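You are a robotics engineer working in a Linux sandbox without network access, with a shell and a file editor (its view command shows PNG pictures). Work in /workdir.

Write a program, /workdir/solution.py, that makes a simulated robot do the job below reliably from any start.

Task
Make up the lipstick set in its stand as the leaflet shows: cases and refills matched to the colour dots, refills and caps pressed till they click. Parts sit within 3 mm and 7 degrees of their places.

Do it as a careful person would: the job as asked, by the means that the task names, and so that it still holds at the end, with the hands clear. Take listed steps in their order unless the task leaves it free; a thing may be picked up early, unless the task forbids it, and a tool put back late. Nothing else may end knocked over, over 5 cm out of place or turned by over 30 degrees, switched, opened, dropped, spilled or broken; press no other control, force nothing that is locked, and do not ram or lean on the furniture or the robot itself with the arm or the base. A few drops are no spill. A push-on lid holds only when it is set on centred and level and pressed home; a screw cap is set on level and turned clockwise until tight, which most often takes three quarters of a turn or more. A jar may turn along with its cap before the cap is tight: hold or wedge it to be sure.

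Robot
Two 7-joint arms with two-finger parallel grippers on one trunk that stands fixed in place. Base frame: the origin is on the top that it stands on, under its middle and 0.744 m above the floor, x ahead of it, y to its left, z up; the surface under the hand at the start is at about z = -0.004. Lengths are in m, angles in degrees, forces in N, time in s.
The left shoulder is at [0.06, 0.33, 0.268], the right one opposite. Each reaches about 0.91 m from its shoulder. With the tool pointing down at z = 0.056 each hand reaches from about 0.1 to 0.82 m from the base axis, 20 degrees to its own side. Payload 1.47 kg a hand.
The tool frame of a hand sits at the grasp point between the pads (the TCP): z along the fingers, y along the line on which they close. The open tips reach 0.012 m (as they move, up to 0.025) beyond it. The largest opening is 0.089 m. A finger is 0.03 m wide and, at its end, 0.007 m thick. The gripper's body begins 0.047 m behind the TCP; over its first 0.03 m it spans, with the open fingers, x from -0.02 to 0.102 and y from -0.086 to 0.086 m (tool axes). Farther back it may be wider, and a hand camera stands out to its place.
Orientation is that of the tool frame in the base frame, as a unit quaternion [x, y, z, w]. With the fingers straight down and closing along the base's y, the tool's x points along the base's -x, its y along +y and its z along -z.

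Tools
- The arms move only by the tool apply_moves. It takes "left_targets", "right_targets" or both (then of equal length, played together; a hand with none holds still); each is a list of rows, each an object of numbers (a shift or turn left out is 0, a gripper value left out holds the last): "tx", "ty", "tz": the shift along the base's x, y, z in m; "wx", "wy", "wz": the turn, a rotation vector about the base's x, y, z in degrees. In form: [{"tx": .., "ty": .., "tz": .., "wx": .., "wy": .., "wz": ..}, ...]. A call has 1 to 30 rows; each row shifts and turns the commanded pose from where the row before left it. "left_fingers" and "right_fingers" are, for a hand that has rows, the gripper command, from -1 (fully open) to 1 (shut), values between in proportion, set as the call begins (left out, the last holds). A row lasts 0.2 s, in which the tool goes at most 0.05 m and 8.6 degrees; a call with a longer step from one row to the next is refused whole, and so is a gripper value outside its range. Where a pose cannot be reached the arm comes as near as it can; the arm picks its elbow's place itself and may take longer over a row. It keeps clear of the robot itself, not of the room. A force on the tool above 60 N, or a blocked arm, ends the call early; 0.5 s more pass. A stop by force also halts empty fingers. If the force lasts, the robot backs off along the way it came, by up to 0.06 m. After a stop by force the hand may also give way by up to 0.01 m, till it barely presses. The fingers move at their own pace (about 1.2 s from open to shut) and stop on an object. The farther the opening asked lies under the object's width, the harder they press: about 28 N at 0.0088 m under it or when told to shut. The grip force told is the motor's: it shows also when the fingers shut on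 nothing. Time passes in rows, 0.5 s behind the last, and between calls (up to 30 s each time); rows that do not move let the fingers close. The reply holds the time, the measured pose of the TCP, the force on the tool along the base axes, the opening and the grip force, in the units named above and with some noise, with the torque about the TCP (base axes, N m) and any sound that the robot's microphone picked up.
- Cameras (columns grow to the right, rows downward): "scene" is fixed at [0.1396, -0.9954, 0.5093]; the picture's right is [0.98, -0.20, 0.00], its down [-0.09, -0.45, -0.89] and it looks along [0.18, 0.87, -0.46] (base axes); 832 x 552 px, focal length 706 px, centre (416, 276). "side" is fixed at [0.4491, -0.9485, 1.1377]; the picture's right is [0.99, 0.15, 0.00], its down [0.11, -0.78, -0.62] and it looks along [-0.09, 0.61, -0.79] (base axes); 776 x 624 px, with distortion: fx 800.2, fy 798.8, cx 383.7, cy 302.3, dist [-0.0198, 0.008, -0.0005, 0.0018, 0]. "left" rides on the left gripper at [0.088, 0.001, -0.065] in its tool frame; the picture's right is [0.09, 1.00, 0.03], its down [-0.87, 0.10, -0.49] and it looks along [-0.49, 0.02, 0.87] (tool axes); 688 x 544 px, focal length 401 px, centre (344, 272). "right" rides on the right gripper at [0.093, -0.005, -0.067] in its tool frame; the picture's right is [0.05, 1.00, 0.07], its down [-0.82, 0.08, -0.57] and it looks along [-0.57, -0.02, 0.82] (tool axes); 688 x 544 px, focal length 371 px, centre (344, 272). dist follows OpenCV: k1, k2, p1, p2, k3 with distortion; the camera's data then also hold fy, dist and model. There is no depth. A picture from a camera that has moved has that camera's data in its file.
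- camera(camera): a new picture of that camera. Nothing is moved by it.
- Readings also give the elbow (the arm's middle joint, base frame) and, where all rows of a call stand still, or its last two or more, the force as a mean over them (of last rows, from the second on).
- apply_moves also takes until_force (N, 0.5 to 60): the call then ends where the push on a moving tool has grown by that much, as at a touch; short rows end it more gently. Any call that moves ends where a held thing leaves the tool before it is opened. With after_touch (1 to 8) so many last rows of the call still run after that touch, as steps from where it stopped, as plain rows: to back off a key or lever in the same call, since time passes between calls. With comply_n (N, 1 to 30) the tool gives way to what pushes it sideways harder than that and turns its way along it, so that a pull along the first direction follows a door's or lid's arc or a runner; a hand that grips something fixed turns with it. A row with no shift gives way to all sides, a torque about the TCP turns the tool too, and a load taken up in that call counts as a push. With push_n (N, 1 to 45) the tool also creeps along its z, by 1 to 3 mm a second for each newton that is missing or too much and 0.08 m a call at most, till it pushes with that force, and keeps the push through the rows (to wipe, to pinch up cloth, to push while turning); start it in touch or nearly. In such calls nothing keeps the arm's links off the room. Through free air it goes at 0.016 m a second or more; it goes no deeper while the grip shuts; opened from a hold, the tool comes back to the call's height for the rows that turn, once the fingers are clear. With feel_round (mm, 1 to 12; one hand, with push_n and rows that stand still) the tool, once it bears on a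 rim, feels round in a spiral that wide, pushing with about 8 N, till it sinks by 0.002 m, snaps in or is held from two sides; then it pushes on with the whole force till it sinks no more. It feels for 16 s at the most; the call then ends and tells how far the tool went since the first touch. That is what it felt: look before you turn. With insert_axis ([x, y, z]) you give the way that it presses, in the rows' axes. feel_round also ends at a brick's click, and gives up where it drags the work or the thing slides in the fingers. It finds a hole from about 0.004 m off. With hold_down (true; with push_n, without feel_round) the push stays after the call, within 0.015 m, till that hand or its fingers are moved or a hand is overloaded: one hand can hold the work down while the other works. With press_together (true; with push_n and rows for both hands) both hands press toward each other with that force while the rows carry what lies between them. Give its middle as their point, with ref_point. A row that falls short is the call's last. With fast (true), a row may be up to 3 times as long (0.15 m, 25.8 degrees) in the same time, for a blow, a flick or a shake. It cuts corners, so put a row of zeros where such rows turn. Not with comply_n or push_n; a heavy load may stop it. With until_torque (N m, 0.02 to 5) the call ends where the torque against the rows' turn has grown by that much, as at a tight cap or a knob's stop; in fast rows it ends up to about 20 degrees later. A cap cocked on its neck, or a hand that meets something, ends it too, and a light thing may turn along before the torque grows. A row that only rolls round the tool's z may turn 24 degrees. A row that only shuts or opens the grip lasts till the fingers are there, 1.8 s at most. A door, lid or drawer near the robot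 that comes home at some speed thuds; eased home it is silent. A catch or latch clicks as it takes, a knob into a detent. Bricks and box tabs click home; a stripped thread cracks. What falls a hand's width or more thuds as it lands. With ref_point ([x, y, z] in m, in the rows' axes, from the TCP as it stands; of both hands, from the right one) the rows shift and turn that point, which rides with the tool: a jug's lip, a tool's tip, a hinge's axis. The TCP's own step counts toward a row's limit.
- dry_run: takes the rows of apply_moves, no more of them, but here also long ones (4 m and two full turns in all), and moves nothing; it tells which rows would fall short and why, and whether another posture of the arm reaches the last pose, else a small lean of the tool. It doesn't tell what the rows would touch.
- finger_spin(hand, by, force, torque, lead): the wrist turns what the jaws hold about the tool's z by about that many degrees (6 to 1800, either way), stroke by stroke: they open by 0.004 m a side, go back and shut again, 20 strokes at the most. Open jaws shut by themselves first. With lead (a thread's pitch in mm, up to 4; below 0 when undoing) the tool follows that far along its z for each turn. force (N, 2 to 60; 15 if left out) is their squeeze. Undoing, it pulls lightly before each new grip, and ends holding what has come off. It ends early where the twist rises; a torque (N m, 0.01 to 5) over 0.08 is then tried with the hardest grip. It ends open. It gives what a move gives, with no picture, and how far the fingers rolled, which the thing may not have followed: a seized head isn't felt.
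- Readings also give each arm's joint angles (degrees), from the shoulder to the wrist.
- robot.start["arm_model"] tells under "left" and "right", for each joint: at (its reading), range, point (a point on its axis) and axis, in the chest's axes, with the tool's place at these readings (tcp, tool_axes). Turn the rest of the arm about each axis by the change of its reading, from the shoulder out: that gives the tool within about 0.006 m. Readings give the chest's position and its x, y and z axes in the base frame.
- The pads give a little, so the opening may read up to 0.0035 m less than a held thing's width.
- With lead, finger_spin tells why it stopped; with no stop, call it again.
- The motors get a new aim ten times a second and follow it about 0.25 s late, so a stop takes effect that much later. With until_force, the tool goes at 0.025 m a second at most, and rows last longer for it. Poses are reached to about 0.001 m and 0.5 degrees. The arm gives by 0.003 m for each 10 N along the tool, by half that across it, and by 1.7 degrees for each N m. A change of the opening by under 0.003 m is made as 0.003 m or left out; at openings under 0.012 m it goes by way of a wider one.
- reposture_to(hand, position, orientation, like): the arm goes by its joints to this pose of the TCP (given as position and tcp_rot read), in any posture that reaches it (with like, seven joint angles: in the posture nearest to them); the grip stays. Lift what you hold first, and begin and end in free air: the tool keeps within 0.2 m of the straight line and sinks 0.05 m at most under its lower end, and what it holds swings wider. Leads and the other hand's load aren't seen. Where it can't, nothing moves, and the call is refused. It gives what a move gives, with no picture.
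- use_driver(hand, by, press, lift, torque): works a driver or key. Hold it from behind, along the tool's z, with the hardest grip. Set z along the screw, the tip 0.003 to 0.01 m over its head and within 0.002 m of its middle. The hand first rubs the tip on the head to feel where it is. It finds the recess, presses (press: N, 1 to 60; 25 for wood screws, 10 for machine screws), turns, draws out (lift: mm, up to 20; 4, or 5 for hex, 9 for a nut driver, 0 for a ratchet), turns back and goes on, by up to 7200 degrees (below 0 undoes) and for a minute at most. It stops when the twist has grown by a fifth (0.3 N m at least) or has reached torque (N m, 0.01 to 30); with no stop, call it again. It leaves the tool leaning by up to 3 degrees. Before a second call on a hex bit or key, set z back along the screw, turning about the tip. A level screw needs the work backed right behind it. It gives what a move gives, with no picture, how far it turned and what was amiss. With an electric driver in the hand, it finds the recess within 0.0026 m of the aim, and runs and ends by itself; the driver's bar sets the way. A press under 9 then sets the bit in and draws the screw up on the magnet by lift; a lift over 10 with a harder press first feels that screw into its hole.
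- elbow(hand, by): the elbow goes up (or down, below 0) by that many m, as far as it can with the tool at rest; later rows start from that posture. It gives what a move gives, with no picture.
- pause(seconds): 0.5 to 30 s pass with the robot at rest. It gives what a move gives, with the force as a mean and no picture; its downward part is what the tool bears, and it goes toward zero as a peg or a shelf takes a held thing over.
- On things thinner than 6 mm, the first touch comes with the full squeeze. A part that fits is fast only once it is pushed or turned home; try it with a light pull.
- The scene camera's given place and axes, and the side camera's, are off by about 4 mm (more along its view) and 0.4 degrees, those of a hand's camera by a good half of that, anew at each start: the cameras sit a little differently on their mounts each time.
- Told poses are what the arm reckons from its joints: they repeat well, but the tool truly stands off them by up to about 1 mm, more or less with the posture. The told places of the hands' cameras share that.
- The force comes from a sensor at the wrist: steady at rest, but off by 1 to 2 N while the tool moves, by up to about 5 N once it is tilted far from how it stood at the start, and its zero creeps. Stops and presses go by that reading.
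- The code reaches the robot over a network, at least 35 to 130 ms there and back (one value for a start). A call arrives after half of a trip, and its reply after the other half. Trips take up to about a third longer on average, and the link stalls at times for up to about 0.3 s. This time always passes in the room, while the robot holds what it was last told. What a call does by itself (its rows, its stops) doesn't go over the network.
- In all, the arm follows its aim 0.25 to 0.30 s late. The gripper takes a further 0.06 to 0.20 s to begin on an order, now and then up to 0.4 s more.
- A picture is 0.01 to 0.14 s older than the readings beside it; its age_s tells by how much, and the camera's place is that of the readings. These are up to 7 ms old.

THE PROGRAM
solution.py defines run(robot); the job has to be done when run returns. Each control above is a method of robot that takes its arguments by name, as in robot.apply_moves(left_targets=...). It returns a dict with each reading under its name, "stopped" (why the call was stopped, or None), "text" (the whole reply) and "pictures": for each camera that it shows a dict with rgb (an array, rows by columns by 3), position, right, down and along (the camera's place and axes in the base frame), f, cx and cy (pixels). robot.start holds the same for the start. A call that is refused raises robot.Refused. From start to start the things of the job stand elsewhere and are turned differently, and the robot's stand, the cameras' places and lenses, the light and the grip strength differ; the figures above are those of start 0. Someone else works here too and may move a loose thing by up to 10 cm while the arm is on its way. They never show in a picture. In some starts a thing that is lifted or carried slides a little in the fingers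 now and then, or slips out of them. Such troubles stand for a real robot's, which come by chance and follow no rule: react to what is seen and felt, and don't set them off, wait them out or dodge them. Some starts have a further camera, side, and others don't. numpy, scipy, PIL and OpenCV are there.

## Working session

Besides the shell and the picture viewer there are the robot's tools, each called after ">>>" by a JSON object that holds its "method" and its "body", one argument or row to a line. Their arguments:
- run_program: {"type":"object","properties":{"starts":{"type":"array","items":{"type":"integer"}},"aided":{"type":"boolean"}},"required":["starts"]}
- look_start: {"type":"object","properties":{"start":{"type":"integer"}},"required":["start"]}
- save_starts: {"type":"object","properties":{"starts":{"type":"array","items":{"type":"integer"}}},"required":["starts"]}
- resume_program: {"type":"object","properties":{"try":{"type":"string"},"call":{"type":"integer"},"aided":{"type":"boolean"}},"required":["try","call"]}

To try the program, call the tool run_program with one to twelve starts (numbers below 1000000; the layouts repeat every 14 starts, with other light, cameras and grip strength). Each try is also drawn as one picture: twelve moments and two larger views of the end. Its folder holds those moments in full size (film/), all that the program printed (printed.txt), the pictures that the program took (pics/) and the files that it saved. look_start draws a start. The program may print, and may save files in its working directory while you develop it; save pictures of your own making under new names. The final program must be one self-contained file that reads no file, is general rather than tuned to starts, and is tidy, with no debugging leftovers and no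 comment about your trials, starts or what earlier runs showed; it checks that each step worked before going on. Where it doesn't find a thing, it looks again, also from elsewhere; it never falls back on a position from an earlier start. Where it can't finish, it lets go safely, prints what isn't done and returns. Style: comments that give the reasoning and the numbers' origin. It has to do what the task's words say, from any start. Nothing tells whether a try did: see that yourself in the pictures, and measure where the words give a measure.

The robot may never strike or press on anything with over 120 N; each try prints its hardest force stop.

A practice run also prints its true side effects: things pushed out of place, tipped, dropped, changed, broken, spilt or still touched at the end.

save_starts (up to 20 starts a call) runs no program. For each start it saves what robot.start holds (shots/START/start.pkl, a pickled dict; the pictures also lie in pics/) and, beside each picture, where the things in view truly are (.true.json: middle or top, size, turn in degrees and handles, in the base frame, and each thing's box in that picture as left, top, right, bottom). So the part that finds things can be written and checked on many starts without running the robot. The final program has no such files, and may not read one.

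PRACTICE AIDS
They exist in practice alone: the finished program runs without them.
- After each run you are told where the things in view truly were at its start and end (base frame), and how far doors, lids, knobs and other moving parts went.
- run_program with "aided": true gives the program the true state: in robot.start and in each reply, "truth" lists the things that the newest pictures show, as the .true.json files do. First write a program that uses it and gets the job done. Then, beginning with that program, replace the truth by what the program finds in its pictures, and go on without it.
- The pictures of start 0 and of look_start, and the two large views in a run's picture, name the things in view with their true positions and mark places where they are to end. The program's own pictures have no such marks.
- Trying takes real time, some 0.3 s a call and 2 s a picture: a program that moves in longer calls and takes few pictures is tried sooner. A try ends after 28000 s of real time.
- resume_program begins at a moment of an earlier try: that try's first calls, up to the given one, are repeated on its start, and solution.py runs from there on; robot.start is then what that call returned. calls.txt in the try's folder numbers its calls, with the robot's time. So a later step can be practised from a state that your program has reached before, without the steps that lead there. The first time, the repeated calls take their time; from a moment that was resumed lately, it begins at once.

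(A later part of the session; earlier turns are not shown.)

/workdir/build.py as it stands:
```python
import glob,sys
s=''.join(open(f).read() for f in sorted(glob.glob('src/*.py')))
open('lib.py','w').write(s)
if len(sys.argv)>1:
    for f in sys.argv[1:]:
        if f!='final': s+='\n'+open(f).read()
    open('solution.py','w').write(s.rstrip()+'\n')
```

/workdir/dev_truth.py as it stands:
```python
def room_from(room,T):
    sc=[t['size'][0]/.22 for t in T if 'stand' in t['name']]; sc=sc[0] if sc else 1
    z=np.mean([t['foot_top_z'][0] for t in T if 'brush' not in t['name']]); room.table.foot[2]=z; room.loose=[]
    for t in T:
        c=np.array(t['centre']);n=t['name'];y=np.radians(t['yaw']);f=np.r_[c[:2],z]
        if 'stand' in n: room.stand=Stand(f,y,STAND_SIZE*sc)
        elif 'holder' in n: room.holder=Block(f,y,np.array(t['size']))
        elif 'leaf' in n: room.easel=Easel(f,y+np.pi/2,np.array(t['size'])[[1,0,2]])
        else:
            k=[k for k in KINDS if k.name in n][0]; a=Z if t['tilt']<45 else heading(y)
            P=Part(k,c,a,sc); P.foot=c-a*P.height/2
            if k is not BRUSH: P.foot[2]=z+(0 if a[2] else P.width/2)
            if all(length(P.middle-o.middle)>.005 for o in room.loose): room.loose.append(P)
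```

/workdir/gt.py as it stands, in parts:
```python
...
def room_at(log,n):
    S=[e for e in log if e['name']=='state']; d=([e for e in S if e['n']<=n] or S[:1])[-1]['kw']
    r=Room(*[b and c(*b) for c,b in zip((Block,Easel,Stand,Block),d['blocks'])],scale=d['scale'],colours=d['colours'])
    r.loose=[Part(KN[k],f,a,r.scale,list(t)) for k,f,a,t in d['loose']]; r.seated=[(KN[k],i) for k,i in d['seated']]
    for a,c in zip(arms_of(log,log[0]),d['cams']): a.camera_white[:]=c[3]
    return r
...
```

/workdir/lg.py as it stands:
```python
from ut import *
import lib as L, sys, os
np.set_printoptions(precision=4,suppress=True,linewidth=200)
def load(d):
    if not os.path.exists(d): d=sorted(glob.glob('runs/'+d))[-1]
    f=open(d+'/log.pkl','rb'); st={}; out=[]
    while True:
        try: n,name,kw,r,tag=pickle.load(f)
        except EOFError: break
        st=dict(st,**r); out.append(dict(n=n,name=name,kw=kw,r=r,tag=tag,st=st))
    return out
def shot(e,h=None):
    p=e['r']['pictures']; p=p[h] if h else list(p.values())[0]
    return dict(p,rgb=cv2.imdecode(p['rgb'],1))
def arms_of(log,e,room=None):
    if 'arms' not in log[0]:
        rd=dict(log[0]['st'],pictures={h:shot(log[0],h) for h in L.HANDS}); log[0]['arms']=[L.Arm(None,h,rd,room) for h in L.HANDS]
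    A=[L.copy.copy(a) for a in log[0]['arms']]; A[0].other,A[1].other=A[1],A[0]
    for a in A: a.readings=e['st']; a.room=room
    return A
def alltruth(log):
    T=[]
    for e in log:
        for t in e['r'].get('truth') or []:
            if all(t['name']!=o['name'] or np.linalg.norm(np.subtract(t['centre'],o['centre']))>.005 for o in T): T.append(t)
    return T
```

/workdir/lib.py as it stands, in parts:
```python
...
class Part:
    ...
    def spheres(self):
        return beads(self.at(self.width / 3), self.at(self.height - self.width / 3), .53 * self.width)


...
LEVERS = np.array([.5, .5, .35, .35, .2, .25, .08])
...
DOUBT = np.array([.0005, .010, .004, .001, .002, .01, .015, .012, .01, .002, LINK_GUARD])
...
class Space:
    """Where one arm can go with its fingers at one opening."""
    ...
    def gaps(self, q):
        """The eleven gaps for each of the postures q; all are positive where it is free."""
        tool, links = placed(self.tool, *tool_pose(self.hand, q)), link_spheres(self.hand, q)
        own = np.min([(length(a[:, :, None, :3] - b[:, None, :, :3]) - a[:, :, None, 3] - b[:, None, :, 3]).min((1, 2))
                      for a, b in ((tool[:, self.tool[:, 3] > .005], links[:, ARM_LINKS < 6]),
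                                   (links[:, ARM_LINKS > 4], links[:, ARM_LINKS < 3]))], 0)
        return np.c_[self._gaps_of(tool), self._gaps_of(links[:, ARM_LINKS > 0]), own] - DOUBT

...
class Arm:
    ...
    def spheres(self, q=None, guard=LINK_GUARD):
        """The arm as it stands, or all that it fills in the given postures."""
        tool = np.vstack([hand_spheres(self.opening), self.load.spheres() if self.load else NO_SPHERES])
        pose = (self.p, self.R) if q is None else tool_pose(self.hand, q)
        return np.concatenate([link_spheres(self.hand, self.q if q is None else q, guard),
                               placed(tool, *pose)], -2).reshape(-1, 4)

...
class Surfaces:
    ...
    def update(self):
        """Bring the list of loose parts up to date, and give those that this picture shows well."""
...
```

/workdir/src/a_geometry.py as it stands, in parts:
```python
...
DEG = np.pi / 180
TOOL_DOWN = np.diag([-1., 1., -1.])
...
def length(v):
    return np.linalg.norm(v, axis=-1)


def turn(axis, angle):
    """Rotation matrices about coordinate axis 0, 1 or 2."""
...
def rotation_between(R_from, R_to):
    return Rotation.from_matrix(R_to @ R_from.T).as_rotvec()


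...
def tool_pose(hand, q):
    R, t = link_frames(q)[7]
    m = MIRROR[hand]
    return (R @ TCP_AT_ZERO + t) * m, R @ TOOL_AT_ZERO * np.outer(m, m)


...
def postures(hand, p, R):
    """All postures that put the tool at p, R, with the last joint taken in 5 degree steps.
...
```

```bash
cd /workdir && cat src/f2_parts.py; ls runs/018_start3 runs/018_start3/film
```

```text
# --------------------------------------------------------------------------- the parts

GOLD = heading(66 * DEG)[:2]    # its tint against white points this way


def bare_table(look, hidden, window):
    """How the table would look with nothing on it: the median over a window of so many pixels."""
    small, hidden = look[4::8, 4::8], hidden[4::8, 4::8]
    reach = np.linspace(-window / 16, window / 16, 9).round().astype(int)
    padded = np.pad(np.where(hidden[..., None], np.inf, small), [(reach[-1],) * 2] * 2 + [(0, 0)], constant_values=np.inf)
    stack = np.sort([padded[i:i + len(small), j:j + small.shape[1]] for i, j in grid(reach, reach) + reach[-1]], 0)
    median = np.take_along_axis(stack, np.isfinite(stack).sum(0, keepdims=True) // 2, 0)[0]
    return cv2.resize(cv2.blur(np.where(np.isfinite(median), median, small), (3, 3)), look.shape[1::-1])


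def facing_frame(picture, feet, axes):
    """For parts seen in a picture: the way to the camera, and the side and front of their cylinders."""
    view = unit(picture.origin - feet - .02 * axes)
    side = unit(np.cross(axes, view) + 1e-9)
    return view, side, np.cross(side, axes)


def outline(picture, kind, scale, feet, axes):
    """Points on the edges of a part for many poses, and the directions across those edges."""
    view, side, front = facing_frame(picture, feet, axes)
    # Rows of (side, front, height) for the points and for the edge's direction there.
    points, along, start = [], [], 0
    arc = heading(np.linspace(20, 160, 9) * DEG)
    for end, radius, _ in kind.zones:
        sides = grid((-radius, radius), [0], np.arange(start + .001, end, .0025))
        points += [sides] + [radius * arc + height * Z for height in ((end,) if start else (0, end))]
        along += [0 * sides + Z] + [np.cross(Z, arc)] * (1 if start else 2)
        start = end
    basis = np.stack([side, front, axes], 1)
    points, along = np.vstack(points) @ basis, np.vstack(along) @ basis
    # The far half of a rim shows only on the end that is turned to the camera.
    head_on = ((axes * view).sum(1) > 0)[:, None, None]
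    rim = np.where(head_on, start * Z - kind.zones[-1][1] * arc, -kind.zones[0][1] * arc)
    points = feet[:, None] + scale * np.hstack([points, rim @ basis])
    return points, np.cross(np.hstack([along, np.cross(Z, arc) @ basis]), view[:, None])


def outline_contrast(picture, kind, scale, feet, axes, reaches):
    """How clearly each of those points shows, from 0 to 1, and which are in view."""
    points, outward = outline(picture, kind, scale, feet, axes)
    contrast = 0
    for reach in reaches:
        change, seen = picture.step_across(points, outward, reach)
        step = length(change - .5 * change.mean(-1, keepdims=True))     # shading counts half
        contrast = contrast + seen * step ** 2 / (step ** 2 + (.07 if kind is CAP else .12) ** 2) / len(reaches)
    return contrast, seen


def side_tints(picture, part, low, high):
    """The tints in view between two heights on the side of a part that faces the camera."""
    _, side, front = facing_frame(picture, part.foot, part.axis)
    ring = heading(np.linspace(65, 115, 5) * DEG)[:, :2] @ [side, front] * part.width / 2
    pixels = picture.project(ring[:, None] + part.at(np.linspace(low, high, 8)[:, None] * part.scale))
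    return picture.read(picture.tint, pixels)[picture.shows(pixels)] - picture.white


def note_tint(picture, part):
    starts = [0] + [zone[0] for zone in part.kind.zones]
    for start, (end, _, surface) in zip(starts, part.kind.zones):
        tints = side_tints(picture, part, start + .2 * (end - start), end - .3 * (end - start))
        if surface == 'colour' and len(tints) > 20:
            slant = np.arccos(abs(unit(picture.origin - part.middle) @ part.axis))
            part.tints.append((slant, np.median(tints, 0)))


def fit_held(pictures, load, p, R):
    """A part's pose between the fingers. They centre it; it can only slide and swivel between them."""
    pivot = load.at(np.clip((Z * (tip_reach(load.width) - .008) - load.foot) @ load.axis, .008, load.height - .008))
    usual = np.array([.0012, .0004, .0012, 2 * DEG])

    def poses(values):
        swivel = turn(1, values[:, 3])
        return pivot + values[:, :3] + swivel @ (load.foot - pivot), swivel @ load.axis

    def score(values):
        feet, axes = poses(values)
        total = count = 0
        for picture in pictures:
            contrast, seen = outline_contrast(picture, load.kind, load.scale, p + feet @ R.T, axes @ R.T, (1.5, 4))
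            total, count = total + np.where(seen, contrast, .6).sum(1), count + seen.shape[1]
        return total / count - .006 * np.log1p((values / usual) ** 2).sum(1) - .006 * (values[:, 1] / usual[1]) ** 2

    tries = [climb(score, np.zeros(4), usual * [wide, 1, wide, wide], rounds=10, count=100 * wide) for wide in (1, 5)]
    (foot,), (axis,) = poses(max(tries, key=lambda fit: fit[1])[0][None])
    return replace(load, foot=foot, axis=axis)


class Surfaces:
    """A picture of the table, each pixel rated from -1 to 1 for each surface that parts have."""

    def __init__(self, picture, room):
        self.picture, self.room, self.scale = picture, room, room.stand.scale
        for block in room.blocks() + [room.easel]:
            if block is not room.holder:
                picture.hide(block.corners(.002))
        for place in room.seated:
            picture.hide_spheres(room.stand.home(*place).spheres())
        self.pixel = min(length(picture.on_level(picture.centre, room.level) - picture.origin), .4) / picture.f
        tint = picture.tint - picture.white.astype(np.float32)
        look = np.dstack([tint, picture.log.mean(2)])
        on_holder = picture.region(room.holder.corners(.002) if room.holder else NO_SPHERES[:, :3]) & (picture.hidden == 0)
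        table = bare_table(look, on_holder | (picture.hidden > 0), .09 / self.pixel)
        if on_holder.any():
            holder = np.median(look[on_holder], 0)
            table[on_holder & (length(tint - holder[:2]) < length(tint - table[..., :2]))] = holder
        wood, lighter = table[..., :2], (look - table)[..., 2]

        def off_hue(hue, least):
            """Distance to the tints of a hue that are clearly stronger than the wood's."""
            strength = np.maximum(tint @ hue, np.maximum(wood @ hue + .2, least))
            return length(tint - strength[..., None] * hue) / (.7 + strength)

        distances = {
            'table': np.hypot(length(tint - wood), .12 * lighter),
            'gold': off_hue(GOLD, .5),
            'colour': np.min([off_hue(hue, .45) for hue in unit(room.colours)], 0),
            # A cap is a milky grey that lets a little of the wood through.
            'clear': np.hypot(np.minimum(length(tint - .3 * wood + [0, .05]), length(tint - .65 * wood + [0, .04])),
                              .3 * np.minimum(lighter + .1, 0))}
        ratings = {}
        for surface, distance in distances.items():
            rest = np.min([d for name, d in distances.items() if name != surface], 0)
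            ratings[surface] = np.tanh(2.5 * (rest - distance) / (rest + distance + .03)).astype(np.float32)
        ratings['any'] = -ratings.pop('table')
        # The wrong surface of a part is still better than bare table.
        self.maps = {surface: (rating + ratings['any']) / 2 for surface, rating in ratings.items()}
        # The brush's glossy handle takes on the wood's tint; it shows as a dark stripe.
        stripe = cv2.morphologyEx(look[..., 2], cv2.MORPH_BLACKHAT, np.ones((int(.025 / self.pixel),) * 2))
        self.maps['black'] = np.tanh(10 * stripe - 1.5) - np.maximum(ratings['gold'], ratings['colour']).clip(0)

    def skin(self, kind, feet, axes):
        """For each zone and for the end in view: its surface, sample pixels and area in the picture."""
        view, side, front = facing_frame(self.picture, feet, axes)
        basis, head_on = np.stack([side, front, axes], 1) * self.scale, (axes * view).sum(1)
        arc, start = heading(np.arccos(np.linspace(-.8, .8, 5))), 0
        for end, radius, surface in kind.zones:
            count = int((end - start) / .003) + 1
            heights = start + (end - start) * (np.arange(count) + .5) / count
            points = (radius * arc + heights[:, None, None] * Z).reshape(-1, 3) @ basis
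            yield surface, self.picture.project(feet[:, None] + points), 2 * radius * (end - start) * np.sqrt(1 - head_on ** 2)
            start = end
        disc = np.sqrt(np.linspace(.05, .95, 12))[:, None] * heading(np.arange(12) * 2.4)
        points = np.where(head_on[:, None, None] > 0, radius * disc + end * Z, kind.zones[0][1] * disc) @ basis
        yield 'any', self.picture.project(feet[:, None] + points), np.pi * radius ** 2 * np.abs(head_on)

    def halo(self, kind, feet, axes):
        """Pixels 4 mm outside a part's outline."""
        view, side, _ = facing_frame(self.picture, feet, axes)
        radius, height = kind.zones[0][1], kind.zones[-1][0]
        sides = grid((-radius - .004, radius + .004), np.linspace(0, height, 5)) @ np.stack([side, axes], 1)
        beyond = np.cross(view, side) * (radius * np.abs((axes * view).sum(1, keepdims=True)) + .004)
        ends = [end + share * radius * side for end in (-beyond, height * axes + beyond) for share in (-.6, -.2, .2, .6)]
        return self.picture.project(feet[:, None] + self.scale * np.hstack([sides, np.stack(ends, 1)]))

    def rate(self, kind, feet, axes, edges=True):
        """For poses of a part: how well they match (1 at best), the share in view, and their rank."""
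        picture, total, seen, weights, areas = self.picture, 0, 0, 0, 0
        for surface, pixels, area in self.skin(kind, feet, axes):
            rating, shown = picture.read(self.maps[surface], pixels), picture.shows(pixels)
            # The root lets narrow bands count too: they tell the kinds and their two ends apart.
            total += np.sqrt(area) * np.where(shown, rating, .25).mean(1)
            seen, weights, areas = seen + area * shown.mean(1), weights + np.sqrt(area), areas + area
        halo = self.halo(kind, feet, axes)
        match = total / weights - .6 * np.where(picture.shows(halo), picture.read(self.maps['any'], halo).clip(0), .6).mean(1)
        if edges:
            contrast, _ = outline_contrast(picture, kind, self.scale, feet, axes, (1.5, .0015 / self.pixel + 1))
            match = (match + contrast.mean(1)) / 2
        # Of two that match alike, the one that explains more of the picture ranks higher.
        return match, seen / areas, match * np.sqrt(areas) * picture.f * self.pixel / .025 / length(
            feet + kind.gold * axes - picture.origin)

    def settle(self, part):
        """The part at the pose nearby that matches best, and its rating."""
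        def poses(values):
            axes = turn(2, values[:, 2]) @ part.axis
            return part.middle + values * [1, 1, 0] - axes * part.height / 2, axes

        values, _ = climb(lambda v: self.rate(part.kind, *poses(v))[0], np.zeros(3), [.003, .003, 8 * DEG], rounds=8, count=64)
        feet, axes = poses(values[None])
        return (replace(part, foot=feet[0], axis=axes[0]), *np.ravel(self.rate(part.kind, feet, axes)))

    def guesses(self, pixel):
        """The parts that could explain a patch of gold."""
        near, guesses = np.linspace(-.006, .006, 5), []
        for kind, stance in itertools.product(KINDS, (1, 0, -1)):
            if stance and kind is BRUSH or stance < 0 and kind is REFILL:
                continue
            values = grid(near, near, [0] if stance else np.arange(0, 360, 15) * DEG)
            axes = stance * Z + (not stance) * heading(values[:, 2])
            height = {1: kind.gold, 0: kind.zones[0][1], -1: kind.zones[-1][0] - kind.gold}[stance]
            gold = self.picture.on_level(pixel, self.room.level + height * self.scale) + values * [1, 1, 0]
            feet = gold - axes * kind.gold * self.scale
            ranks = self.rate(kind, feet, axes, edges=False)[2]
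            guesses.append((ranks.max(), Part(kind, feet[ranks.argmax()], axes[ranks.argmax()], self.scale)))
        best = max(rank for rank, _ in guesses)
        return [part for rank, part in guesses if rank > max(.05, best - .25)]

    def update(self):
        """Bring the list of loose parts up to date, and give those that this picture shows well."""
        picture, room = self.picture, self.room

        def judged(part, seen):
            ray = picture.origin - part.middle
            return seen > .8 and length(ray) < .55 and unit(ray)[2] > np.cos(58 * DEG)

        def overlap(a, b):
            return cdist(*(picture.project(part.spheres()[:, :3]) for part in (a, b))).min() < .009 / self.pixel

        # Every part has some gold on it, so new ones are looked for there.
        gold = cv2.GaussianBlur(self.maps['gold'].clip(0) * (picture.hidden == 0), (0, 0), .004 / self.pixel)
        pixels = np.argwhere((gold == ndimage.maximum_filter(gold, int(.012 / self.pixel))) & (gold > .03))[:, ::-1]
        pixels = pixels[room.table.inset(picture.on_level(pixels, room.level + .01)) > .015]
        rivals = [part for pixel in pixels[np.argsort(-picture.read(gold, pixels))[:24]] for part in self.guesses(pixel)]
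        if room.holder:
            rivals = [part for part in rivals if room.holder.inset(part.middle) < 0]
            rivals += [Part(kind, foot, Z, self.scale) for foot in room.holder.to_world(HOLES * self.scale)
                       for kind in (BRUSH, REFILL) if self.rate(kind, foot[None], Z[None])[0] > .15]
        unjudged = [part for part in room.loose if not judged(part, self.rate(part.kind, part.foot[None], part.axis[None])[1])]
        entries = []
        for part in rivals + [part for part in room.loose if part not in unjudged]:
            found, match, seen, rank = self.settle(part)
            # What was seen before, or rests as its kind is laid out, gets the benefit of the doubt.
            trust = 1.15 if part in room.loose else 1 if round(part.axis[2]) == part.kind.stands else .78
            entries.append((trust * rank, trust * match, seen, part, found))
        winners, shown = list(unjudged), []
        for _, match, seen, part, found in sorted(entries, key=lambda entry: -entry[0]):
            known = part in room.loose
            if not any(overlap(found, other) for other in winners if not (known and other in room.loose)):
                winners.append(part)
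                part.foot, part.axis = found.foot, found.axis
                note_tint(picture, part)
                part.match = match
                if match > .33 if known else match > .48 and judged(part, seen):
                    shown.append(part)
        room.loose = unjudged + shown
        return shown


runs/018_start3:
calls.txt
film
film.png
log.pkl
log.txt
pics
printed.txt
solution.py

runs/018_start3/film:
00_0s.png
01_8s.png
02_18s.png
03_23s.png
04_31s.png
05_41s.png
06_54s.png
07_62s.png
08_68s.png
09_75s.png
10_87s.png
11_88s.png
```

View /workdir/runs/018_start3/film/11_88s.png

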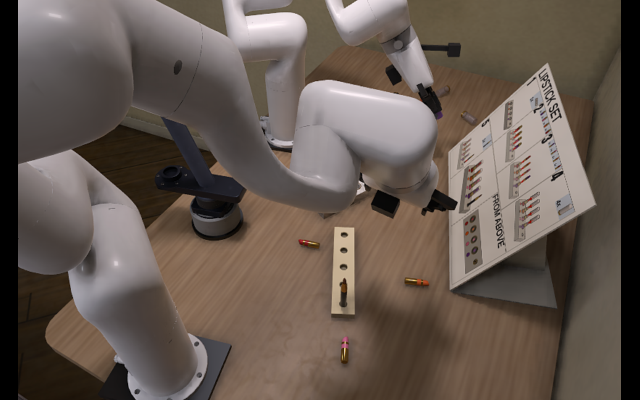

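```bash
cd /workdir && cat > t1.py <<'E'
from gt import *
log=load('018_start3')
e=[e for e in log if e['n']==43][0]
room=room_at(log,43)
A=arms_of(log,e,room)
print(A[0].q/DEG, A[1].q/DEG)
for q in ([66,-36,-41,163,59,-3,-112],[58,-34,-28,163,47,7,-121],[75,-38,-46,163,33,11,-118],[82,-43,-53,162,26,15,-113]):
    q=np.array(q)*DEG
    p,R=tool_pose('left',q); print(p,R[:,0],R[:,2])
    sp=Space(room,'left',.02,A[1].spheres())
    print((sp.gaps(np.linspace(A[0].q,q,6))+DOUBT).round(3))
# distribution of q4 in all successful logs
import glob
Q=[]
for d in glob.glob('runs/*/log.pkl'):
    try: l=load(d[:-8])
    except Exception as ex: continue
    for e in l:
        if e['name']=='reposture_to':
            h=e['kw']['hand']; Q.append(e['st'][h+'_joint angles'])
Q=np.array(Q); print(len(Q)); print(Q[np.argsort(-Q[:,3])[:25]])
E
python t1.py
```

```text
[ 62.7 -38.7 -49.  162.4  98.1 -28.8 -88.3] [ 41.9 -20.4  -9.8 147.3  38.8  39.1 -70.4]
[0.4405 0.1672 0.2037] [ 0.0773 -0.7168  0.693 ] [ 0.517  -0.5655 -0.6426]
[[0.119 0.339 0.111 0.099 0.173 0.226 0.311 0.249 0.207 0.05  0.052]
 [0.136 0.313 0.102 0.132 0.194 0.226 0.313 0.241 0.207 0.05  0.051]
 [0.154 0.297 0.1   0.16  0.213 0.226 0.315 0.236 0.207 0.05  0.05 ]
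 [0.167 0.29  0.105 0.168 0.205 0.226 0.318 0.235 0.207 0.05  0.052]
 [0.177 0.283 0.112 0.177 0.154 0.226 0.32  0.236 0.207 0.05  0.052]
 [0.183 0.286 0.126 0.187 0.108 0.226 0.323 0.24  0.207 0.05  0.052]]
[0.4108 0.1168 0.2187] [-0.3672 -0.7899  0.4911] [ 0.4057 -0.6111 -0.6796]
[[0.119 0.339 0.111 0.099 0.173 0.226 0.311 0.249 0.207 0.05  0.052]
 [0.149 0.307 0.103 0.149 0.203 0.226 0.318 0.242 0.207 0.05  0.051]
 [0.175 0.293 0.107 0.177 0.22  0.226 0.325 0.241 0.207 0.05  0.052]
 [0.191 0.281 0.118 0.191 0.152 0.226 0.332 0.245 0.207 0.05  0.052]
 [0.199 0.287 0.137 0.203 0.093 0.226 0.34  0.252 0.207 0.05  0.052]
 [0.197 0.302 0.161 0.198 0.066 0.226 0.348 0.263 0.207 0.05  0.052]]
[0.3787 0.0809 0.2023] [-0.4843 -0.6757  0.5558] [ 0.2146 -0.7076 -0.6733]
[[0.119 0.339 0.111 0.099 0.173 0.226 0.311 0.249 0.207 0.05  0.052]
 [0.143 0.301 0.098 0.152 0.204 0.226 0.309 0.236 0.207 0.05  0.05 ]
 [0.166 0.287 0.102 0.168 0.204 0.226 0.308 0.23  0.207 0.05  0.052]
 [0.18  0.281 0.118 0.184 0.128 0.226 0.307 0.232 0.207 0.05  0.052]
 [0.185 0.294 0.146 0.194 0.072 0.226 0.307 0.241 0.207 0.05  0.052]
 [0.181 0.315 0.18  0.184 0.069 0.226 0.307 0.255 0.207 0.05  0.052]]
[0.3587 0.059  0.2131] [-0.4965 -0.5887  0.6379] [ 0.1014 -0.7692 -0.6309]
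[[0.119 0.339 0.111 0.099 0.173 0.226 0.311 0.249 0.207 0.05  0.052]
 [0.145 0.298 0.096 0.156 0.208 0.226 0.304 0.233 0.207 0.05  0.051]
 [0.172 0.282 0.104 0.174 0.196 0.226 0.297 0.227 0.207 0.05  0.052]
 [0.189 0.281 0.127 0.195 0.117 0.226 0.292 0.23  0.207 0.05  0.052]
 [0.196 0.295 0.164 0.205 0.062 0.226 0.287 0.241 0.207 0.05  0.052]
 [0.192 0.324 0.205 0.187 0.062 0.226 0.283 0.259 0.207 0.05  0.052]]
720
[[ 141.   -18.7  -42.6  174.1  -53.8   97.5  131.8]
 [ 132.1   -4.3  -49.8  171.6  -59.8   89.9   96.1]
 [  59.   -40.7  -29.7  171.1  -25.4   48.4   18.2]
 [  59.7  -40.5  -30.1  170.7  -25.6   48.7  108.6]
 [  68.   -43.9  -39.7  170.   -34.    51.9 -155.3]
 [ 145.5  -14.1  -25.1  169.7  -60.    76.   120.2]
 [  70.9  -45.8  -43.   169.6  -37.2   53.6   72.2]
 [  33.2  -43.3  -46.5  168.2  140.4  -52.  -108.5]
 [ 161.6  -24.5   -3.3  168.   -60.2   62.   144.7]
 [  25.3  -31.4  -35.3  167.   -26.3   42.5  -52.9]
 [  -2.5  -55.8  -62.3  166.4  -55.2   62.9  -70. ]
 [ 104.3  -33.2  -21.9  165.9   82.1  -41.5   85.6]
 [  84.3   63.1 -124.1  164.9   77.4  116.   124.3]
 [  19.8  -39.2  -34.4  163.6  -26.4   53.6   98.1]
 [  25.5  -29.5   11.4  163.1   26.8   73.1 -155.6]
 [  19.9  -25.7   10.3  162.8   43.6   57.3 -130.7]
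 [  46.8  -63.2  -69.7  162.6  -62.7   70.2   85.4]
 [  19.2   74.2 -108.4  162.4 -112.1  -80.2  100.2]
 [  62.7  -38.7  -49.   162.4   98.1  -28.8  -88.3]
 [ 103.9  -32.8   72.7  162.1  -46.    33.1   70.7]
 [  -2.2  -25.3   21.7  162.1   13.7   42.3  112.1]
 [  58.5  -40.8  -55.8  161.8  137.3  -52.7  -65.4]
 [ -24.8  -25.2   19.1  161.7   11.9   42.9 -121.2]
 [  22.4  -48.2  -57.4  161.5  133.2  -59.9 -130.6]
 [ 127.7  -54.5  -41.4  160.8  -19.7   96.   -16.1]]
```

```bash
cd /workdir && cat > x_ref.py <<'E'
def run(robot):
    st=dict(robot.start)
    def go(h,q,tag):
        q=np.array(q,float); p,R=tool_pose(h,q*DEG)
        try:
            r=robot.reposture_to(hand=h,position=p.tolist(),orientation=Rotation.from_matrix(R).as_quat().tolist(),like=q.tolist())
            st.update(r); print(tag,'ok',q.round(),r[h+'_joint angles'],r['left_grip_width'],r['clock']); return True
        except robot.Refused as e: print(tag,'REF',q.round(),e); return False
    q0=np.array(st['left_joint angles']); a=np.array([66,-36,-41,163,59,-3,-112.])
    go('left',a,'same')
    if go('left',q0+[5,0,0,0,0,0,0],'small'): go('left',q0,'back')
    for t in (.75,.5,.25):
        if go('left',q0+t*(a-q0),f'part {t}'): go('left',q0,'back'); break
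    if go('left',q0+2*(a-q0),'whole'): go('left',q0,'back')
    r0=np.array(st['right_joint angles'])
    go('right',r0+[-40,0,0,-10,0,0,0],'right away')
    if go('left',a,'same'): go('left',q0,'back')
    if go('left',q0+2*(a-q0),'whole'): go('left',q0,'back')
E
python build.py x_ref.py
```

```text
(no output)
```

>>> {"method": "resume_program", "body": {
  "try": "018_start3",
  "call": 43
}}

```text
start 3: the program ran to its end; ended at 90 s after 10 calls; force stops 0; side effects: lip case purple is still touched; picture: runs/019_start3/film.png
truly, at the start (base frame, m): lipstick case middle [0.313, 0.546, 0.011], turned 172.0 degrees; lipstick case middle [0.392, 0.582, 0.011], turned 121.0 degrees; lipstick case middle [0.417, 0.424, 0.011], turned -98.0 degrees; lipstick case middle [0.221, 0.389, 0.011], turned -97.0 degrees; lip brush middle [0.309, -0.144, 0.041], turned -23.0 degrees; lipstick refill middle [0.21, -0.017, -0.002], turned 179.0 degrees; clear lipstick cap middle [0.522, 0.517, 0.002], turned -45.0 degrees; lipstick refill middle [0.434, -0.058, -0.002], turned 6.0 degrees; clear lipstick cap middle [0.356, 0.336, 0.002], turned -102.0 degrees; lipstick refill middle [0.33, -0.225, -0.002], turned 100.0 degrees; clear lipstick cap middle [0.443, 0.639, 0.002], turned -127.0 degrees; lipstick refill middle [0.146, 0.164, -0.002], turned 152.0 degrees; clear lipstick cap middle [0.22, 0.44, 0.002], turned 16.0 degrees; lipstick leaflet middle [0.581, 0.153, 0.124], turned -87.0 degrees; refill holder middle [0.293, -0.063, -0.001], turned -79.0 degrees; lipstick stand middle [0.269, 0.164, 0.003], turned -131.0 degrees
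truly, at the end (base frame, m): lipstick case middle [0.313, 0.546, 0.011], turned 172.0 degrees; lipstick case middle [0.392, 0.582, 0.011], turned 121.0 degrees; lipstick case middle [0.417, 0.424, 0.011], turned -98.0 degrees; lipstick case middle [0.421, 0.346, 0.12], turned -156.0 degrees; lip brush middle [0.309, -0.144, 0.041], turned -23.0 degrees; lipstick refill middle [0.21, -0.017, -0.002], turned 179.0 degrees; clear lipstick cap middle [0.522, 0.517, 0.002], turned -45.0 degrees; lipstick refill middle [0.434, -0.058, -0.002], turned 6.0 degrees; clear lipstick cap middle [0.356, 0.336, 0.002], turned -102.0 degrees; lipstick refill middle [0.33, -0.225, -0.002], turned 100.0 degrees; clear lipstick cap middle [0.443, 0.639, 0.002], turned -127.0 degrees; lipstick refill middle [0.146, 0.164, -0.002], turned 152.0 degrees; clear lipstick cap middle [0.22, 0.44, 0.002], turned 16.0 degrees; lipstick leaflet middle [0.581, 0.153, 0.124], turned -87.0 degrees; lipstick stand middle [0.269, 0.164, 0.003], turned -131.0 degrees; refill holder middle [0.293, -0.063, -0.001], turned -79.0 degrees
same REF [  66.  -36.  -41.  163.   59.   -3. -112.] it found no way there; nothing moved
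small ok [ 68. -39. -49. 162.  98. -29. -88.] [65.9, -37.3, -47.4, 162.4, 98.9, -27.2, -88.4] 0.0192 84.5
back ok [ 63. -39. -49. 162.  98. -29. -88.] [63.6, -39.4, -49.8, 162.5, 97.4, -29.6, -87.9] 0.0192 85.3
part 0.75 REF [  65.  -37.  -43.  163.   69.   -9. -106.] it found no way there; nothing moved
part 0.5 ok [  64.  -37.  -45.  163.   79.  -16. -100.] [63.7, -37.4, -44.6, 163.7, 75.4, -15.9, -96.9] 0.0192 86.6
back ok [ 63. -39. -49. 162.  98. -29. -88.] [63.7, -39.3, -50.0, 162.1, 98.3, -29.5, -89.1] 0.0192 87.8
whole REF [  69.  -33.  -33.  164.   20.   23. -136.] it found no way there; nothing moved
right away ok [  2. -20. -10. 137.  39.  39. -70.] [2.5, -20.3, -10.4, 137.1, 38.1, 39.3, -70.2] 0.0192 89.4
same REF [  66.  -36.  -41.  163.   59.   -3. -112.] it found no way there; nothing moved
whole REF [  69.  -33.  -33.  164.   20.   23. -136.] it found no way there; nothing moved
```

```bash
cd /workdir && cat > x_ref.py <<'E'
def run(robot):
    st=dict(robot.start)
    def go(h,q,tag):
        q=np.array(q,float); p,R=tool_pose(h,q*DEG)
        try:
            r=robot.reposture_to(hand=h,position=p.tolist(),orientation=Rotation.from_matrix(R).as_quat().tolist(),like=q.tolist())
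            st.update(r); print(tag,'ok',q.round(),np.round(r[h+'_joint angles']),p.round(3),R[:,2].round(2)); return True
        except robot.Refused as e: print(tag,'REF',q.round(),p.round(3),R[:,2].round(2))
    q0=np.array(st['left_joint angles']); a=np.array([66,-36,-41,163,59,-3,-112.])
    def t(q,tag):
        if go('left',q,tag): go('left',q0,'  back')
    r0=np.array(st['right_joint angles'])
    go('right',r0+[-40,0,0,-10,0,0,0],'right away')
    t(a+[50,0,0,0,0,0,0],'a turned away')
    t(q0+[-30,0,0,0,0,0,0],'q0 turned to')
    t(q0+[-50,0,0,0,0,0,0],'q0 turned to')
    t(a+[0,-15,0,0,0,0,0],'a higher')
    t(a+[0,0,0,8,0,0,0],'a nearer')
    t(np.r_[a[:6],q0[6]],'a q7')
    t(np.r_[a[:6],-20],'a q7')
    t(np.r_[q0[:6],-140],'q0 q7')
    t(np.r_[q0[:5],30,q0[6]],'q0 q6')
    t(np.r_[q0[:5],-5,q0[6]],'q0 q6')
E
python build.py x_ref.py
```

```text
(no output)
```

>>> {"method": "resume_program", "body": {
  "try": "018_start3",
  "call": 43
}}

```text
start 3: the program ran to its end; ended at 99 s after 15 calls; force stops 0; side effects: lip case purple is still touched; picture: runs/020_start3/film.png
truly, at the start (base frame, m): lipstick case middle [0.313, 0.546, 0.011], turned 172.0 degrees; lipstick case middle [0.392, 0.582, 0.011], turned 121.0 degrees; lipstick case middle [0.417, 0.424, 0.011], turned -98.0 degrees; lipstick case middle [0.221, 0.389, 0.011], turned -97.0 degrees; lip brush middle [0.309, -0.144, 0.041], turned -23.0 degrees; lipstick refill middle [0.21, -0.017, -0.002], turned 179.0 degrees; clear lipstick cap middle [0.522, 0.517, 0.002], turned -45.0 degrees; lipstick refill middle [0.434, -0.058, -0.002], turned 6.0 degrees; clear lipstick cap middle [0.356, 0.336, 0.002], turned -102.0 degrees; lipstick refill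 middle [0.33, -0.225, -0.002], turned 100.0 degrees; clear lipstick cap middle [0.443, 0.639, 0.002], turned -127.0 degrees; lipstick refill middle [0.146, 0.164, -0.002], turned 152.0 degrees; clear lipstick cap middle [0.22, 0.44, 0.002], turned 16.0 degrees; lipstick leaflet middle [0.581, 0.153, 0.124], turned -87.0 degrees; refill holder middle [0.293, -0.063, -0.001], turned -79.0 degrees; lipstick stand middle [0.269, 0.164, 0.003], turned -131.0 degrees
truly, at the end (base frame, m): lipstick case middle [0.313, 0.546, 0.011], turned 172.0 degrees; lipstick case middle [0.392, 0.582, 0.011], turned 121.0 degrees; lipstick case middle [0.417, 0.424, 0.011], turned -98.0 degrees; lipstick case middle [0.422, 0.345, 0.12], turned -156.0 degrees; lip brush middle [0.309, -0.144, 0.041], turned -23.0 degrees; lipstick refill middle [0.21, -0.017, -0.002], turned 179.0 degrees; clear lipstick cap middle [0.522, 0.517, 0.002], turned -45.0 degrees; lipstick refill middle [0.434, -0.058, -0.002], turned 6.0 degrees; clear lipstick cap middle [0.356, 0.336, 0.002], turned -102.0 degrees; lipstick refill middle [0.33, -0.225, -0.002], turned 100.0 degrees; clear lipstick cap middle [0.443, 0.639, 0.002], turned -127.0 degrees; lipstick refill middle [0.146, 0.164, -0.002], turned 152.0 degrees; clear lipstick cap middle [0.22, 0.44, 0.002], turned 16.0 degrees; lipstick leaflet middle [0.581, 0.153, 0.124], turned -87.0 degrees; lipstick stand middle [0.269, 0.164, 0.003], turned -131.0 degrees; refill holder middle [0.293, -0.063, -0.001], turned -79.0 degrees
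right away ok [  2. -20. -10. 137.  39.  39. -70.] [  2. -21. -10. 138.  38.  39. -70.] [ 0.531 -0.331  0.301] [ 0.52  0.38 -0.77]
a turned away REF [ 116.  -36.  -41.  163.   59.   -3. -112.] [ 0.18  -0.066  0.204] [-0.1  -0.76 -0.64]
q0 turned to ok [ 33. -39. -49. 162.  98. -29. -88.] [ 31. -38. -48. 162.  99. -27. -88.] [0.351 0.519 0.14 ] [ 0.55  0.2  -0.81]
  back ok [ 63. -39. -49. 162.  98. -29. -88.] [ 64. -39. -50. 163.  97. -30. -88.] [0.407 0.348 0.14 ] [ 0.58 -0.1  -0.81]
q0 turned to ok [ 13. -39. -49. 162.  98. -29. -88.] [ 11. -38. -48. 162.  99. -27. -89.] [0.269 0.607 0.14 ] [ 0.45  0.37 -0.81]
  back ok [ 63. -39. -49. 162.  98. -29. -88.] [ 64. -40. -50. 162.  98. -30. -88.] [0.407 0.348 0.14 ] [ 0.58 -0.1  -0.81]
a higher REF [  66.  -51.  -41.  163.   59.   -3. -112.] [0.443 0.161 0.284] [ 0.57 -0.69 -0.43]
a nearer REF [  66.  -36.  -41.  171.   59.   -3. -112.] [0.385 0.17  0.142] [ 0.41 -0.55 -0.73]
a q7 REF [ 66. -36. -41. 163.  59.  -3. -88.] [0.441 0.167 0.204] [ 0.52 -0.57 -0.64]
a q7 REF [ 66. -36. -41. 163.  59.  -3. -20.] [0.441 0.167 0.204] [ 0.52 -0.57 -0.64]
q0 q7 ok [  63.  -39.  -49.  162.   98.  -29. -140.] [  64.  -40.  -50.  162.   98.  -30. -140.] [0.407 0.348 0.14 ] [ 0.58 -0.1  -0.81]
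  back ok [ 63. -39. -49. 162.  98. -29. -88.] [ 63. -39. -50. 163.  97. -29. -88.] [0.407 0.348 0.14 ] [ 0.58 -0.1  -0.81]
q0 q6 REF [ 63. -39. -49. 162.  98.  30. -88.] [0.397 0.111 0.23 ] [ 0.37 -0.89 -0.26]
q0 q6 ok [ 63. -39. -49. 162.  98.  -5. -88.] [ 60. -38. -47. 163.  94.  -4. -83.] [0.421 0.243 0.152] [ 0.56 -0.49 -0.67]
  back ok [ 63. -39. -49. 162.  98. -29. -88.] [ 64. -39. -50. 162.  98. -30. -88.] [0.407 0.348 0.14 ] [ 0.58 -0.1  -0.81]
```

```bash
cd /workdir && cat > t1.py <<'E'
from gt import *
q0=np.array([62.7,-38.7,-49,162.4,98.1,-28.8,-88.3])
T=[(0,[66,-36,-41,163,59,-3,-112]),(0,[65,-37,-43,163,69,-9,-106]),(1,[64,-37,-45,163,79,-16,-100]),(0,[69,-33,-33,164,20,23,-136]),(0,[116,-36,-41,163,59,-3,-112]),(1,[13,-39,-49,162,98,-29,-88]),(0,[66,-51,-41,163,59,-3,-112]),(0,[66,-36,-41,171,59,-3,-112]),(0,[66,-36,-41,163,59,-3,-88]),(0,[66,-36,-41,163,59,-3,-20]),(1,[63,-39,-49,162,98,-29,-140]),(0,[63,-39,-49,162,98,30,-88]),(1,[63,-39,-49,162,98,-5,-88]),(0,[82,-43,-53,162,26,15,-113])]
p0,R0=tool_pose('left',q0*DEG); print(R0[2])
for ok,q in T:
    p,R=tool_pose('left',np.array(q)*DEG); print(ok,q,p,R[2],np.arccos(np.clip(R[2]@R0[2],-1,1))/DEG,length(rotation_between(R0,R))/DEG)
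# earlier loaded repostures
import glob
for d in sorted(glob.glob('runs/*/log.pkl')):
    try: l=load(d[:-8])
    except Exception as ex: continue
    for a,e in zip(l,l[1:]):
        if e['name']=='reposture_to':
            h=e['kw']['hand']
            if a['st'][h+'_gripper_force']>10 and a['st'][h+'_grip_width']>.005:
                Ra,Rb=[Rotation.from_quat(x['st'][h+'_tcp_rot']).as_matrix() for x in(a,e)]
                print(d[5:15],e['n'],h,a['st'][h+'_position'],e['st'][h+'_position'],round(np.arccos(np.clip(Ra[2]@Rb[2],-1,1))/DEG),a['st'][h+'_grip_width'])
E
python t1.py | cut -c1-200 | head -70
```

```text
[ 0.5484  0.2045 -0.8108]
0 [66, -36, -41, 163, 59, -3, -112] [0.4405 0.1672 0.2037] [ 0.693  -0.3269 -0.6426] 33.4673674653136 78.31515420528503
0 [65, -37, -43, 163, 69, -9, -106] [0.4508 0.2138 0.1942] [ 0.7418 -0.1633 -0.6505] 25.735611680087747 58.32289839931438
1 [64, -37, -45, 163, 79, -16, -100] [0.4482 0.2668 0.175 ] [ 0.7178 -0.0171 -0.696 ] 17.34857896774167 38.09411065646442
0 [69, -33, -33, 164, 20, 23, -136] [0.3109 0.063  0.1679] [ 0.1942 -0.5186 -0.8327] 47.50267377763551 157.12381872502354
0 [116, -36, -41, 163, 59, -3, -112] [ 0.1799 -0.0661  0.2037] [ 0.693  -0.3269 -0.6426] 33.4673674653136 124.54670937709312
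1 [13, -39, -49, 162, 98, -29, -88] [0.2717 0.6087 0.1436] [ 0.5535  0.2114 -0.8056] 0.573719548221397 50.18480944972176
0 [66, -51, -41, 163, 59, -3, -112] [0.4431 0.1615 0.2844] [ 0.847  -0.309  -0.4325] 41.23489426711045 77.89056602945641
0 [66, -36, -41, 171, 59, -3, -112] [0.3848 0.1704 0.1417] [ 0.6335 -0.2544 -0.7307] 27.392580845752196 80.16092805278298
0 [66, -36, -41, 163, 59, -3, -88] [0.4405 0.1672 0.2037] [ 0.766  -0.0167 -0.6426] 20.333690568749248 56.891714688762576
0 [66, -36, -41, 163, 59, -3, -20] [0.4405 0.1672 0.2037] [ 0.3025  0.704  -0.6426] 33.81072369479397 33.88627133466807
1 [63, -39, -49, 162, 98, -29, -140] [0.4096 0.347  0.1436] [ 0.5073 -0.306  -0.8056] 29.680982327115064 51.70085588636394
0 [63, -39, -49, 162, 98, 30, -88] [0.399  0.11   0.2352] [ 0.5327  0.8084 -0.2504] 48.66257434465662 59.26532362912507
1 [63, -39, -49, 162, 98, -5, -88] [0.4243 0.2414 0.1564] [ 0.5427  0.5222 -0.6579] 20.311506737015424 24.26902250924787
0 [82, -43, -53, 162, 26, 15, -113] [0.3587 0.059  0.2131] [ 0.6379 -0.4416 -0.6309] 39.55062200014796 118.47784370941488
018_start3 43 left [0.2197, 0.3885, 0.1009] [0.4067, 0.3478, 0.1403] 36 0.0192
```

```bash
cd /workdir && cat > x_ref.py <<'E'
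def run(robot):
    st=dict(robot.start)
    def go(h,q,tag,like=True):
        q=np.array(q,float); p,R=tool_pose(h,q*DEG)
        try:
            r=robot.reposture_to(hand=h,position=p.tolist(),orientation=Rotation.from_matrix(R).as_quat().tolist(),**(dict(like=q.tolist()) if like else {}))
            st.update(r)
            if tag: print(tag,'ok',q.round(),p.round(3),R[:,2].round(2),np.round(r[h+'_joint angles']-q))
            return True
        except robot.Refused as e: print(tag,'REF',q.round(),p.round(3),R[:,2].round(2))
    q0=np.array(st['left_joint angles']); a=np.array([66,-36,-41,163,59,-3,-112.])
    def t(q,tag,like=True):
        if go('left',q,tag,like): go('left',q0,'')
    r0=np.array(st['right_joint angles'])
    go('right',r0+[-90,0,0,-10,0,0,0],'')
    t(a,'a'); t(a,'a nolike',False)
    for d in (-40,-20): t(a+[d,0,0,0,0,0,0],'a turned')
    for d in (20,40,60): t(q0+[d,0,0,0,0,0,0],'q0 turned')
    for y in (.35,.25,.15):
      for yaw in (0,-90):
        Q=postures('left',np.array([.3,y,.12]),turn(2,yaw*DEG)@TOOL_DOWN)
        for s in (1,-1):
            Qs=Q[Q[:,5]*s>0]
            if len(Qs): t(Qs[np.argmin(length((Qs-q0*DEG)*LEVERS))]/DEG,'down')
    robot.apply_moves(left_targets=[{}]*3,left_fingers=0)
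    t(a,'a empty')
E
python build.py x_ref.py
```

```text
(no output)
```

>>> {"method": "resume_program", "body": {
  "try": "018_start3",
  "call": 43
}}

```text
start 3: the program ran to its end; ended at 129 s after 30 calls; force stops 1, the hardest at 83 N; side effects: none; picture: runs/021_start3/film.png
truly, at the start (base frame, m): lipstick case middle [0.313, 0.546, 0.011], turned 172.0 degrees; lipstick case middle [0.392, 0.582, 0.011], turned 121.0 degrees; lipstick case middle [0.417, 0.424, 0.011], turned -98.0 degrees; lipstick case middle [0.221, 0.389, 0.011], turned -97.0 degrees; lip brush middle [0.309, -0.144, 0.041], turned -23.0 degrees; lipstick refill middle [0.21, -0.017, -0.002], turned 179.0 degrees; clear lipstick cap middle [0.522, 0.517, 0.002], turned -45.0 degrees; lipstick refill middle [0.434, -0.058, -0.002], turned 6.0 degrees; clear lipstick cap middle [0.356, 0.336, 0.002], turned -102.0 degrees; lipstick refill middle [0.33, -0.225, -0.002], turned 100.0 degrees; clear lipstick cap middle [0.443, 0.639, 0.002], turned -127.0 degrees; lipstick refill middle [0.146, 0.164, -0.002], turned 152.0 degrees; clear lipstick cap middle [0.22, 0.44, 0.002], turned 16.0 degrees; lipstick leaflet middle [0.581, 0.153, 0.124], turned -87.0 degrees; refill holder middle [0.293, -0.063, -0.001], turned -79.0 degrees; lipstick stand middle [0.269, 0.164, 0.003], turned -131.0 degrees
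truly, at the end (base frame, m): lipstick case middle [0.313, 0.546, 0.011], turned 172.0 degrees; lipstick case middle [0.392, 0.582, 0.011], turned 121.0 degrees; lipstick case middle [0.431, 0.444, 0.001], turned -35.0 degrees; lipstick case middle [0.369, 0.387, 0.001], turned -129.0 degrees; lip brush middle [0.309, -0.144, 0.041], turned -23.0 degrees; lipstick refill middle [0.21, -0.017, -0.002], turned 179.0 degrees; clear lipstick cap middle [0.522, 0.517, 0.002], turned -45.0 degrees; lipstick refill middle [0.434, -0.058, -0.002], turned 6.0 degrees; clear lipstick cap middle [0.356, 0.336, 0.002], turned -102.0 degrees; lipstick refill middle [0.33, -0.225, -0.002], turned 100.0 degrees; clear lipstick cap middle [0.443, 0.639, 0.002], turned -127.0 degrees; lipstick refill middle [0.146, 0.164, -0.002], turned 152.0 degrees; clear lipstick cap middle [0.22, 0.44, 0.002], turned 16.0 degrees; lipstick leaflet middle [0.581, 0.153, 0.124], turned -87.0 degrees; lipstick stand middle [0.269, 0.164, 0.003], turned -131.0 degrees; pillow middle [0.175, -1.022, 0.29], turned -100.0 degrees
a REF [  66.  -36.  -41.  163.   59.   -3. -112.] [0.441 0.167 0.204] [ 0.52 -0.57 -0.64]
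a nolike REF [  66.  -36.  -41.  163.   59.   -3. -112.] [0.441 0.167 0.204] [ 0.52 -0.57 -0.64]
a turned REF [  26.  -36.  -41.  163.   59.   -3. -112.] [0.456 0.45  0.204] [ 0.76 -0.1  -0.64]
a turned REF [  46.  -36.  -41.  163.   59.   -3. -112.] [0.473 0.307 0.204] [ 0.68 -0.35 -0.64]
q0 turned ok [ 83. -39. -49. 162.  98. -29. -88.] [0.392 0.228 0.14 ] [ 0.51 -0.29 -0.81] [-2.  2.  2.  0.  1.  2. -0.]
q0 turned ok [103. -39. -49. 162.  98. -29. -88.] [0.337 0.121 0.14 ] [ 0.37 -0.45 -0.81] [-2.  3.  2. -0.  1.  2. -0.]
q0 turned ok [123. -39. -49. 162.  98. -29. -88.] [0.249 0.039 0.14 ] [ 0.2  -0.55 -0.81] [-3.  2.  2. -0.  2.  3. -1.]
down REF [  29.  -47.  -37.  168.  -32.   57. -160.] [0.3  0.35 0.12] [-0.  0. -1.]
down REF [ 81. -25. -70. 145. 148. -49.  35.] [0.3  0.35 0.12] [ 0. -0. -1.]
down REF [ 29. -47. -37. 168. -32.  57. 110.] [0.3  0.35 0.12] [ 0. -0. -1.]
down ok [ 83. -29. -70. 145. 144. -51. -50.] [0.3  0.35 0.12] [-0.  0. -1.] [ 0. -0. -0. -0. -0. -0.  0.]
down REF [  49.  -42.  -35.  166.  -28.   54. -140.] [0.3  0.25 0.12] [-0.  0. -1.]
down REF [ 87.  -7. -64. 140. 170. -44.  30.] [0.3  0.25 0.12] [-0.  0. -1.]
down REF [ 43. -40. -27. 167. -22.  52. 125.] [0.3  0.25 0.12] [-0.  0. -1.]
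down ok [ 87.  -7. -64. 140. 170. -44. -60.] [0.3  0.25 0.12] [-0.  0. -1.] [-1. -0.  1.  0.  0.  0.  0.]
down REF [  64.  -27.  -28.  159.  -17.   46. -130.] [0.3  0.15 0.12] [ 0. -0. -1.]
down ok [144. -40. -85. 135. 132. -60.  90.] [0.3  0.15 0.12] [ 0. -0. -1.] [ 0.  1. -1. -1.  1.  1. -2.]
down REF [ 64. -27. -28. 159. -17.  46. 140.] [0.3  0.15 0.12] [-0.  0. -1.]
down ok [144. -40. -85. 135. 132. -60.   0.] [0.3  0.15 0.12] [ 0. -0. -1.] [ 0.  0. -0. -0.  0.  0. -0.]
a empty ok [  66.  -36.  -41.  163.   59.   -3. -112.] [0.441 0.167 0.204] [ 0.52 -0.57 -0.64] [-0.  0. -0.  0. -3.  0.  3.]
```

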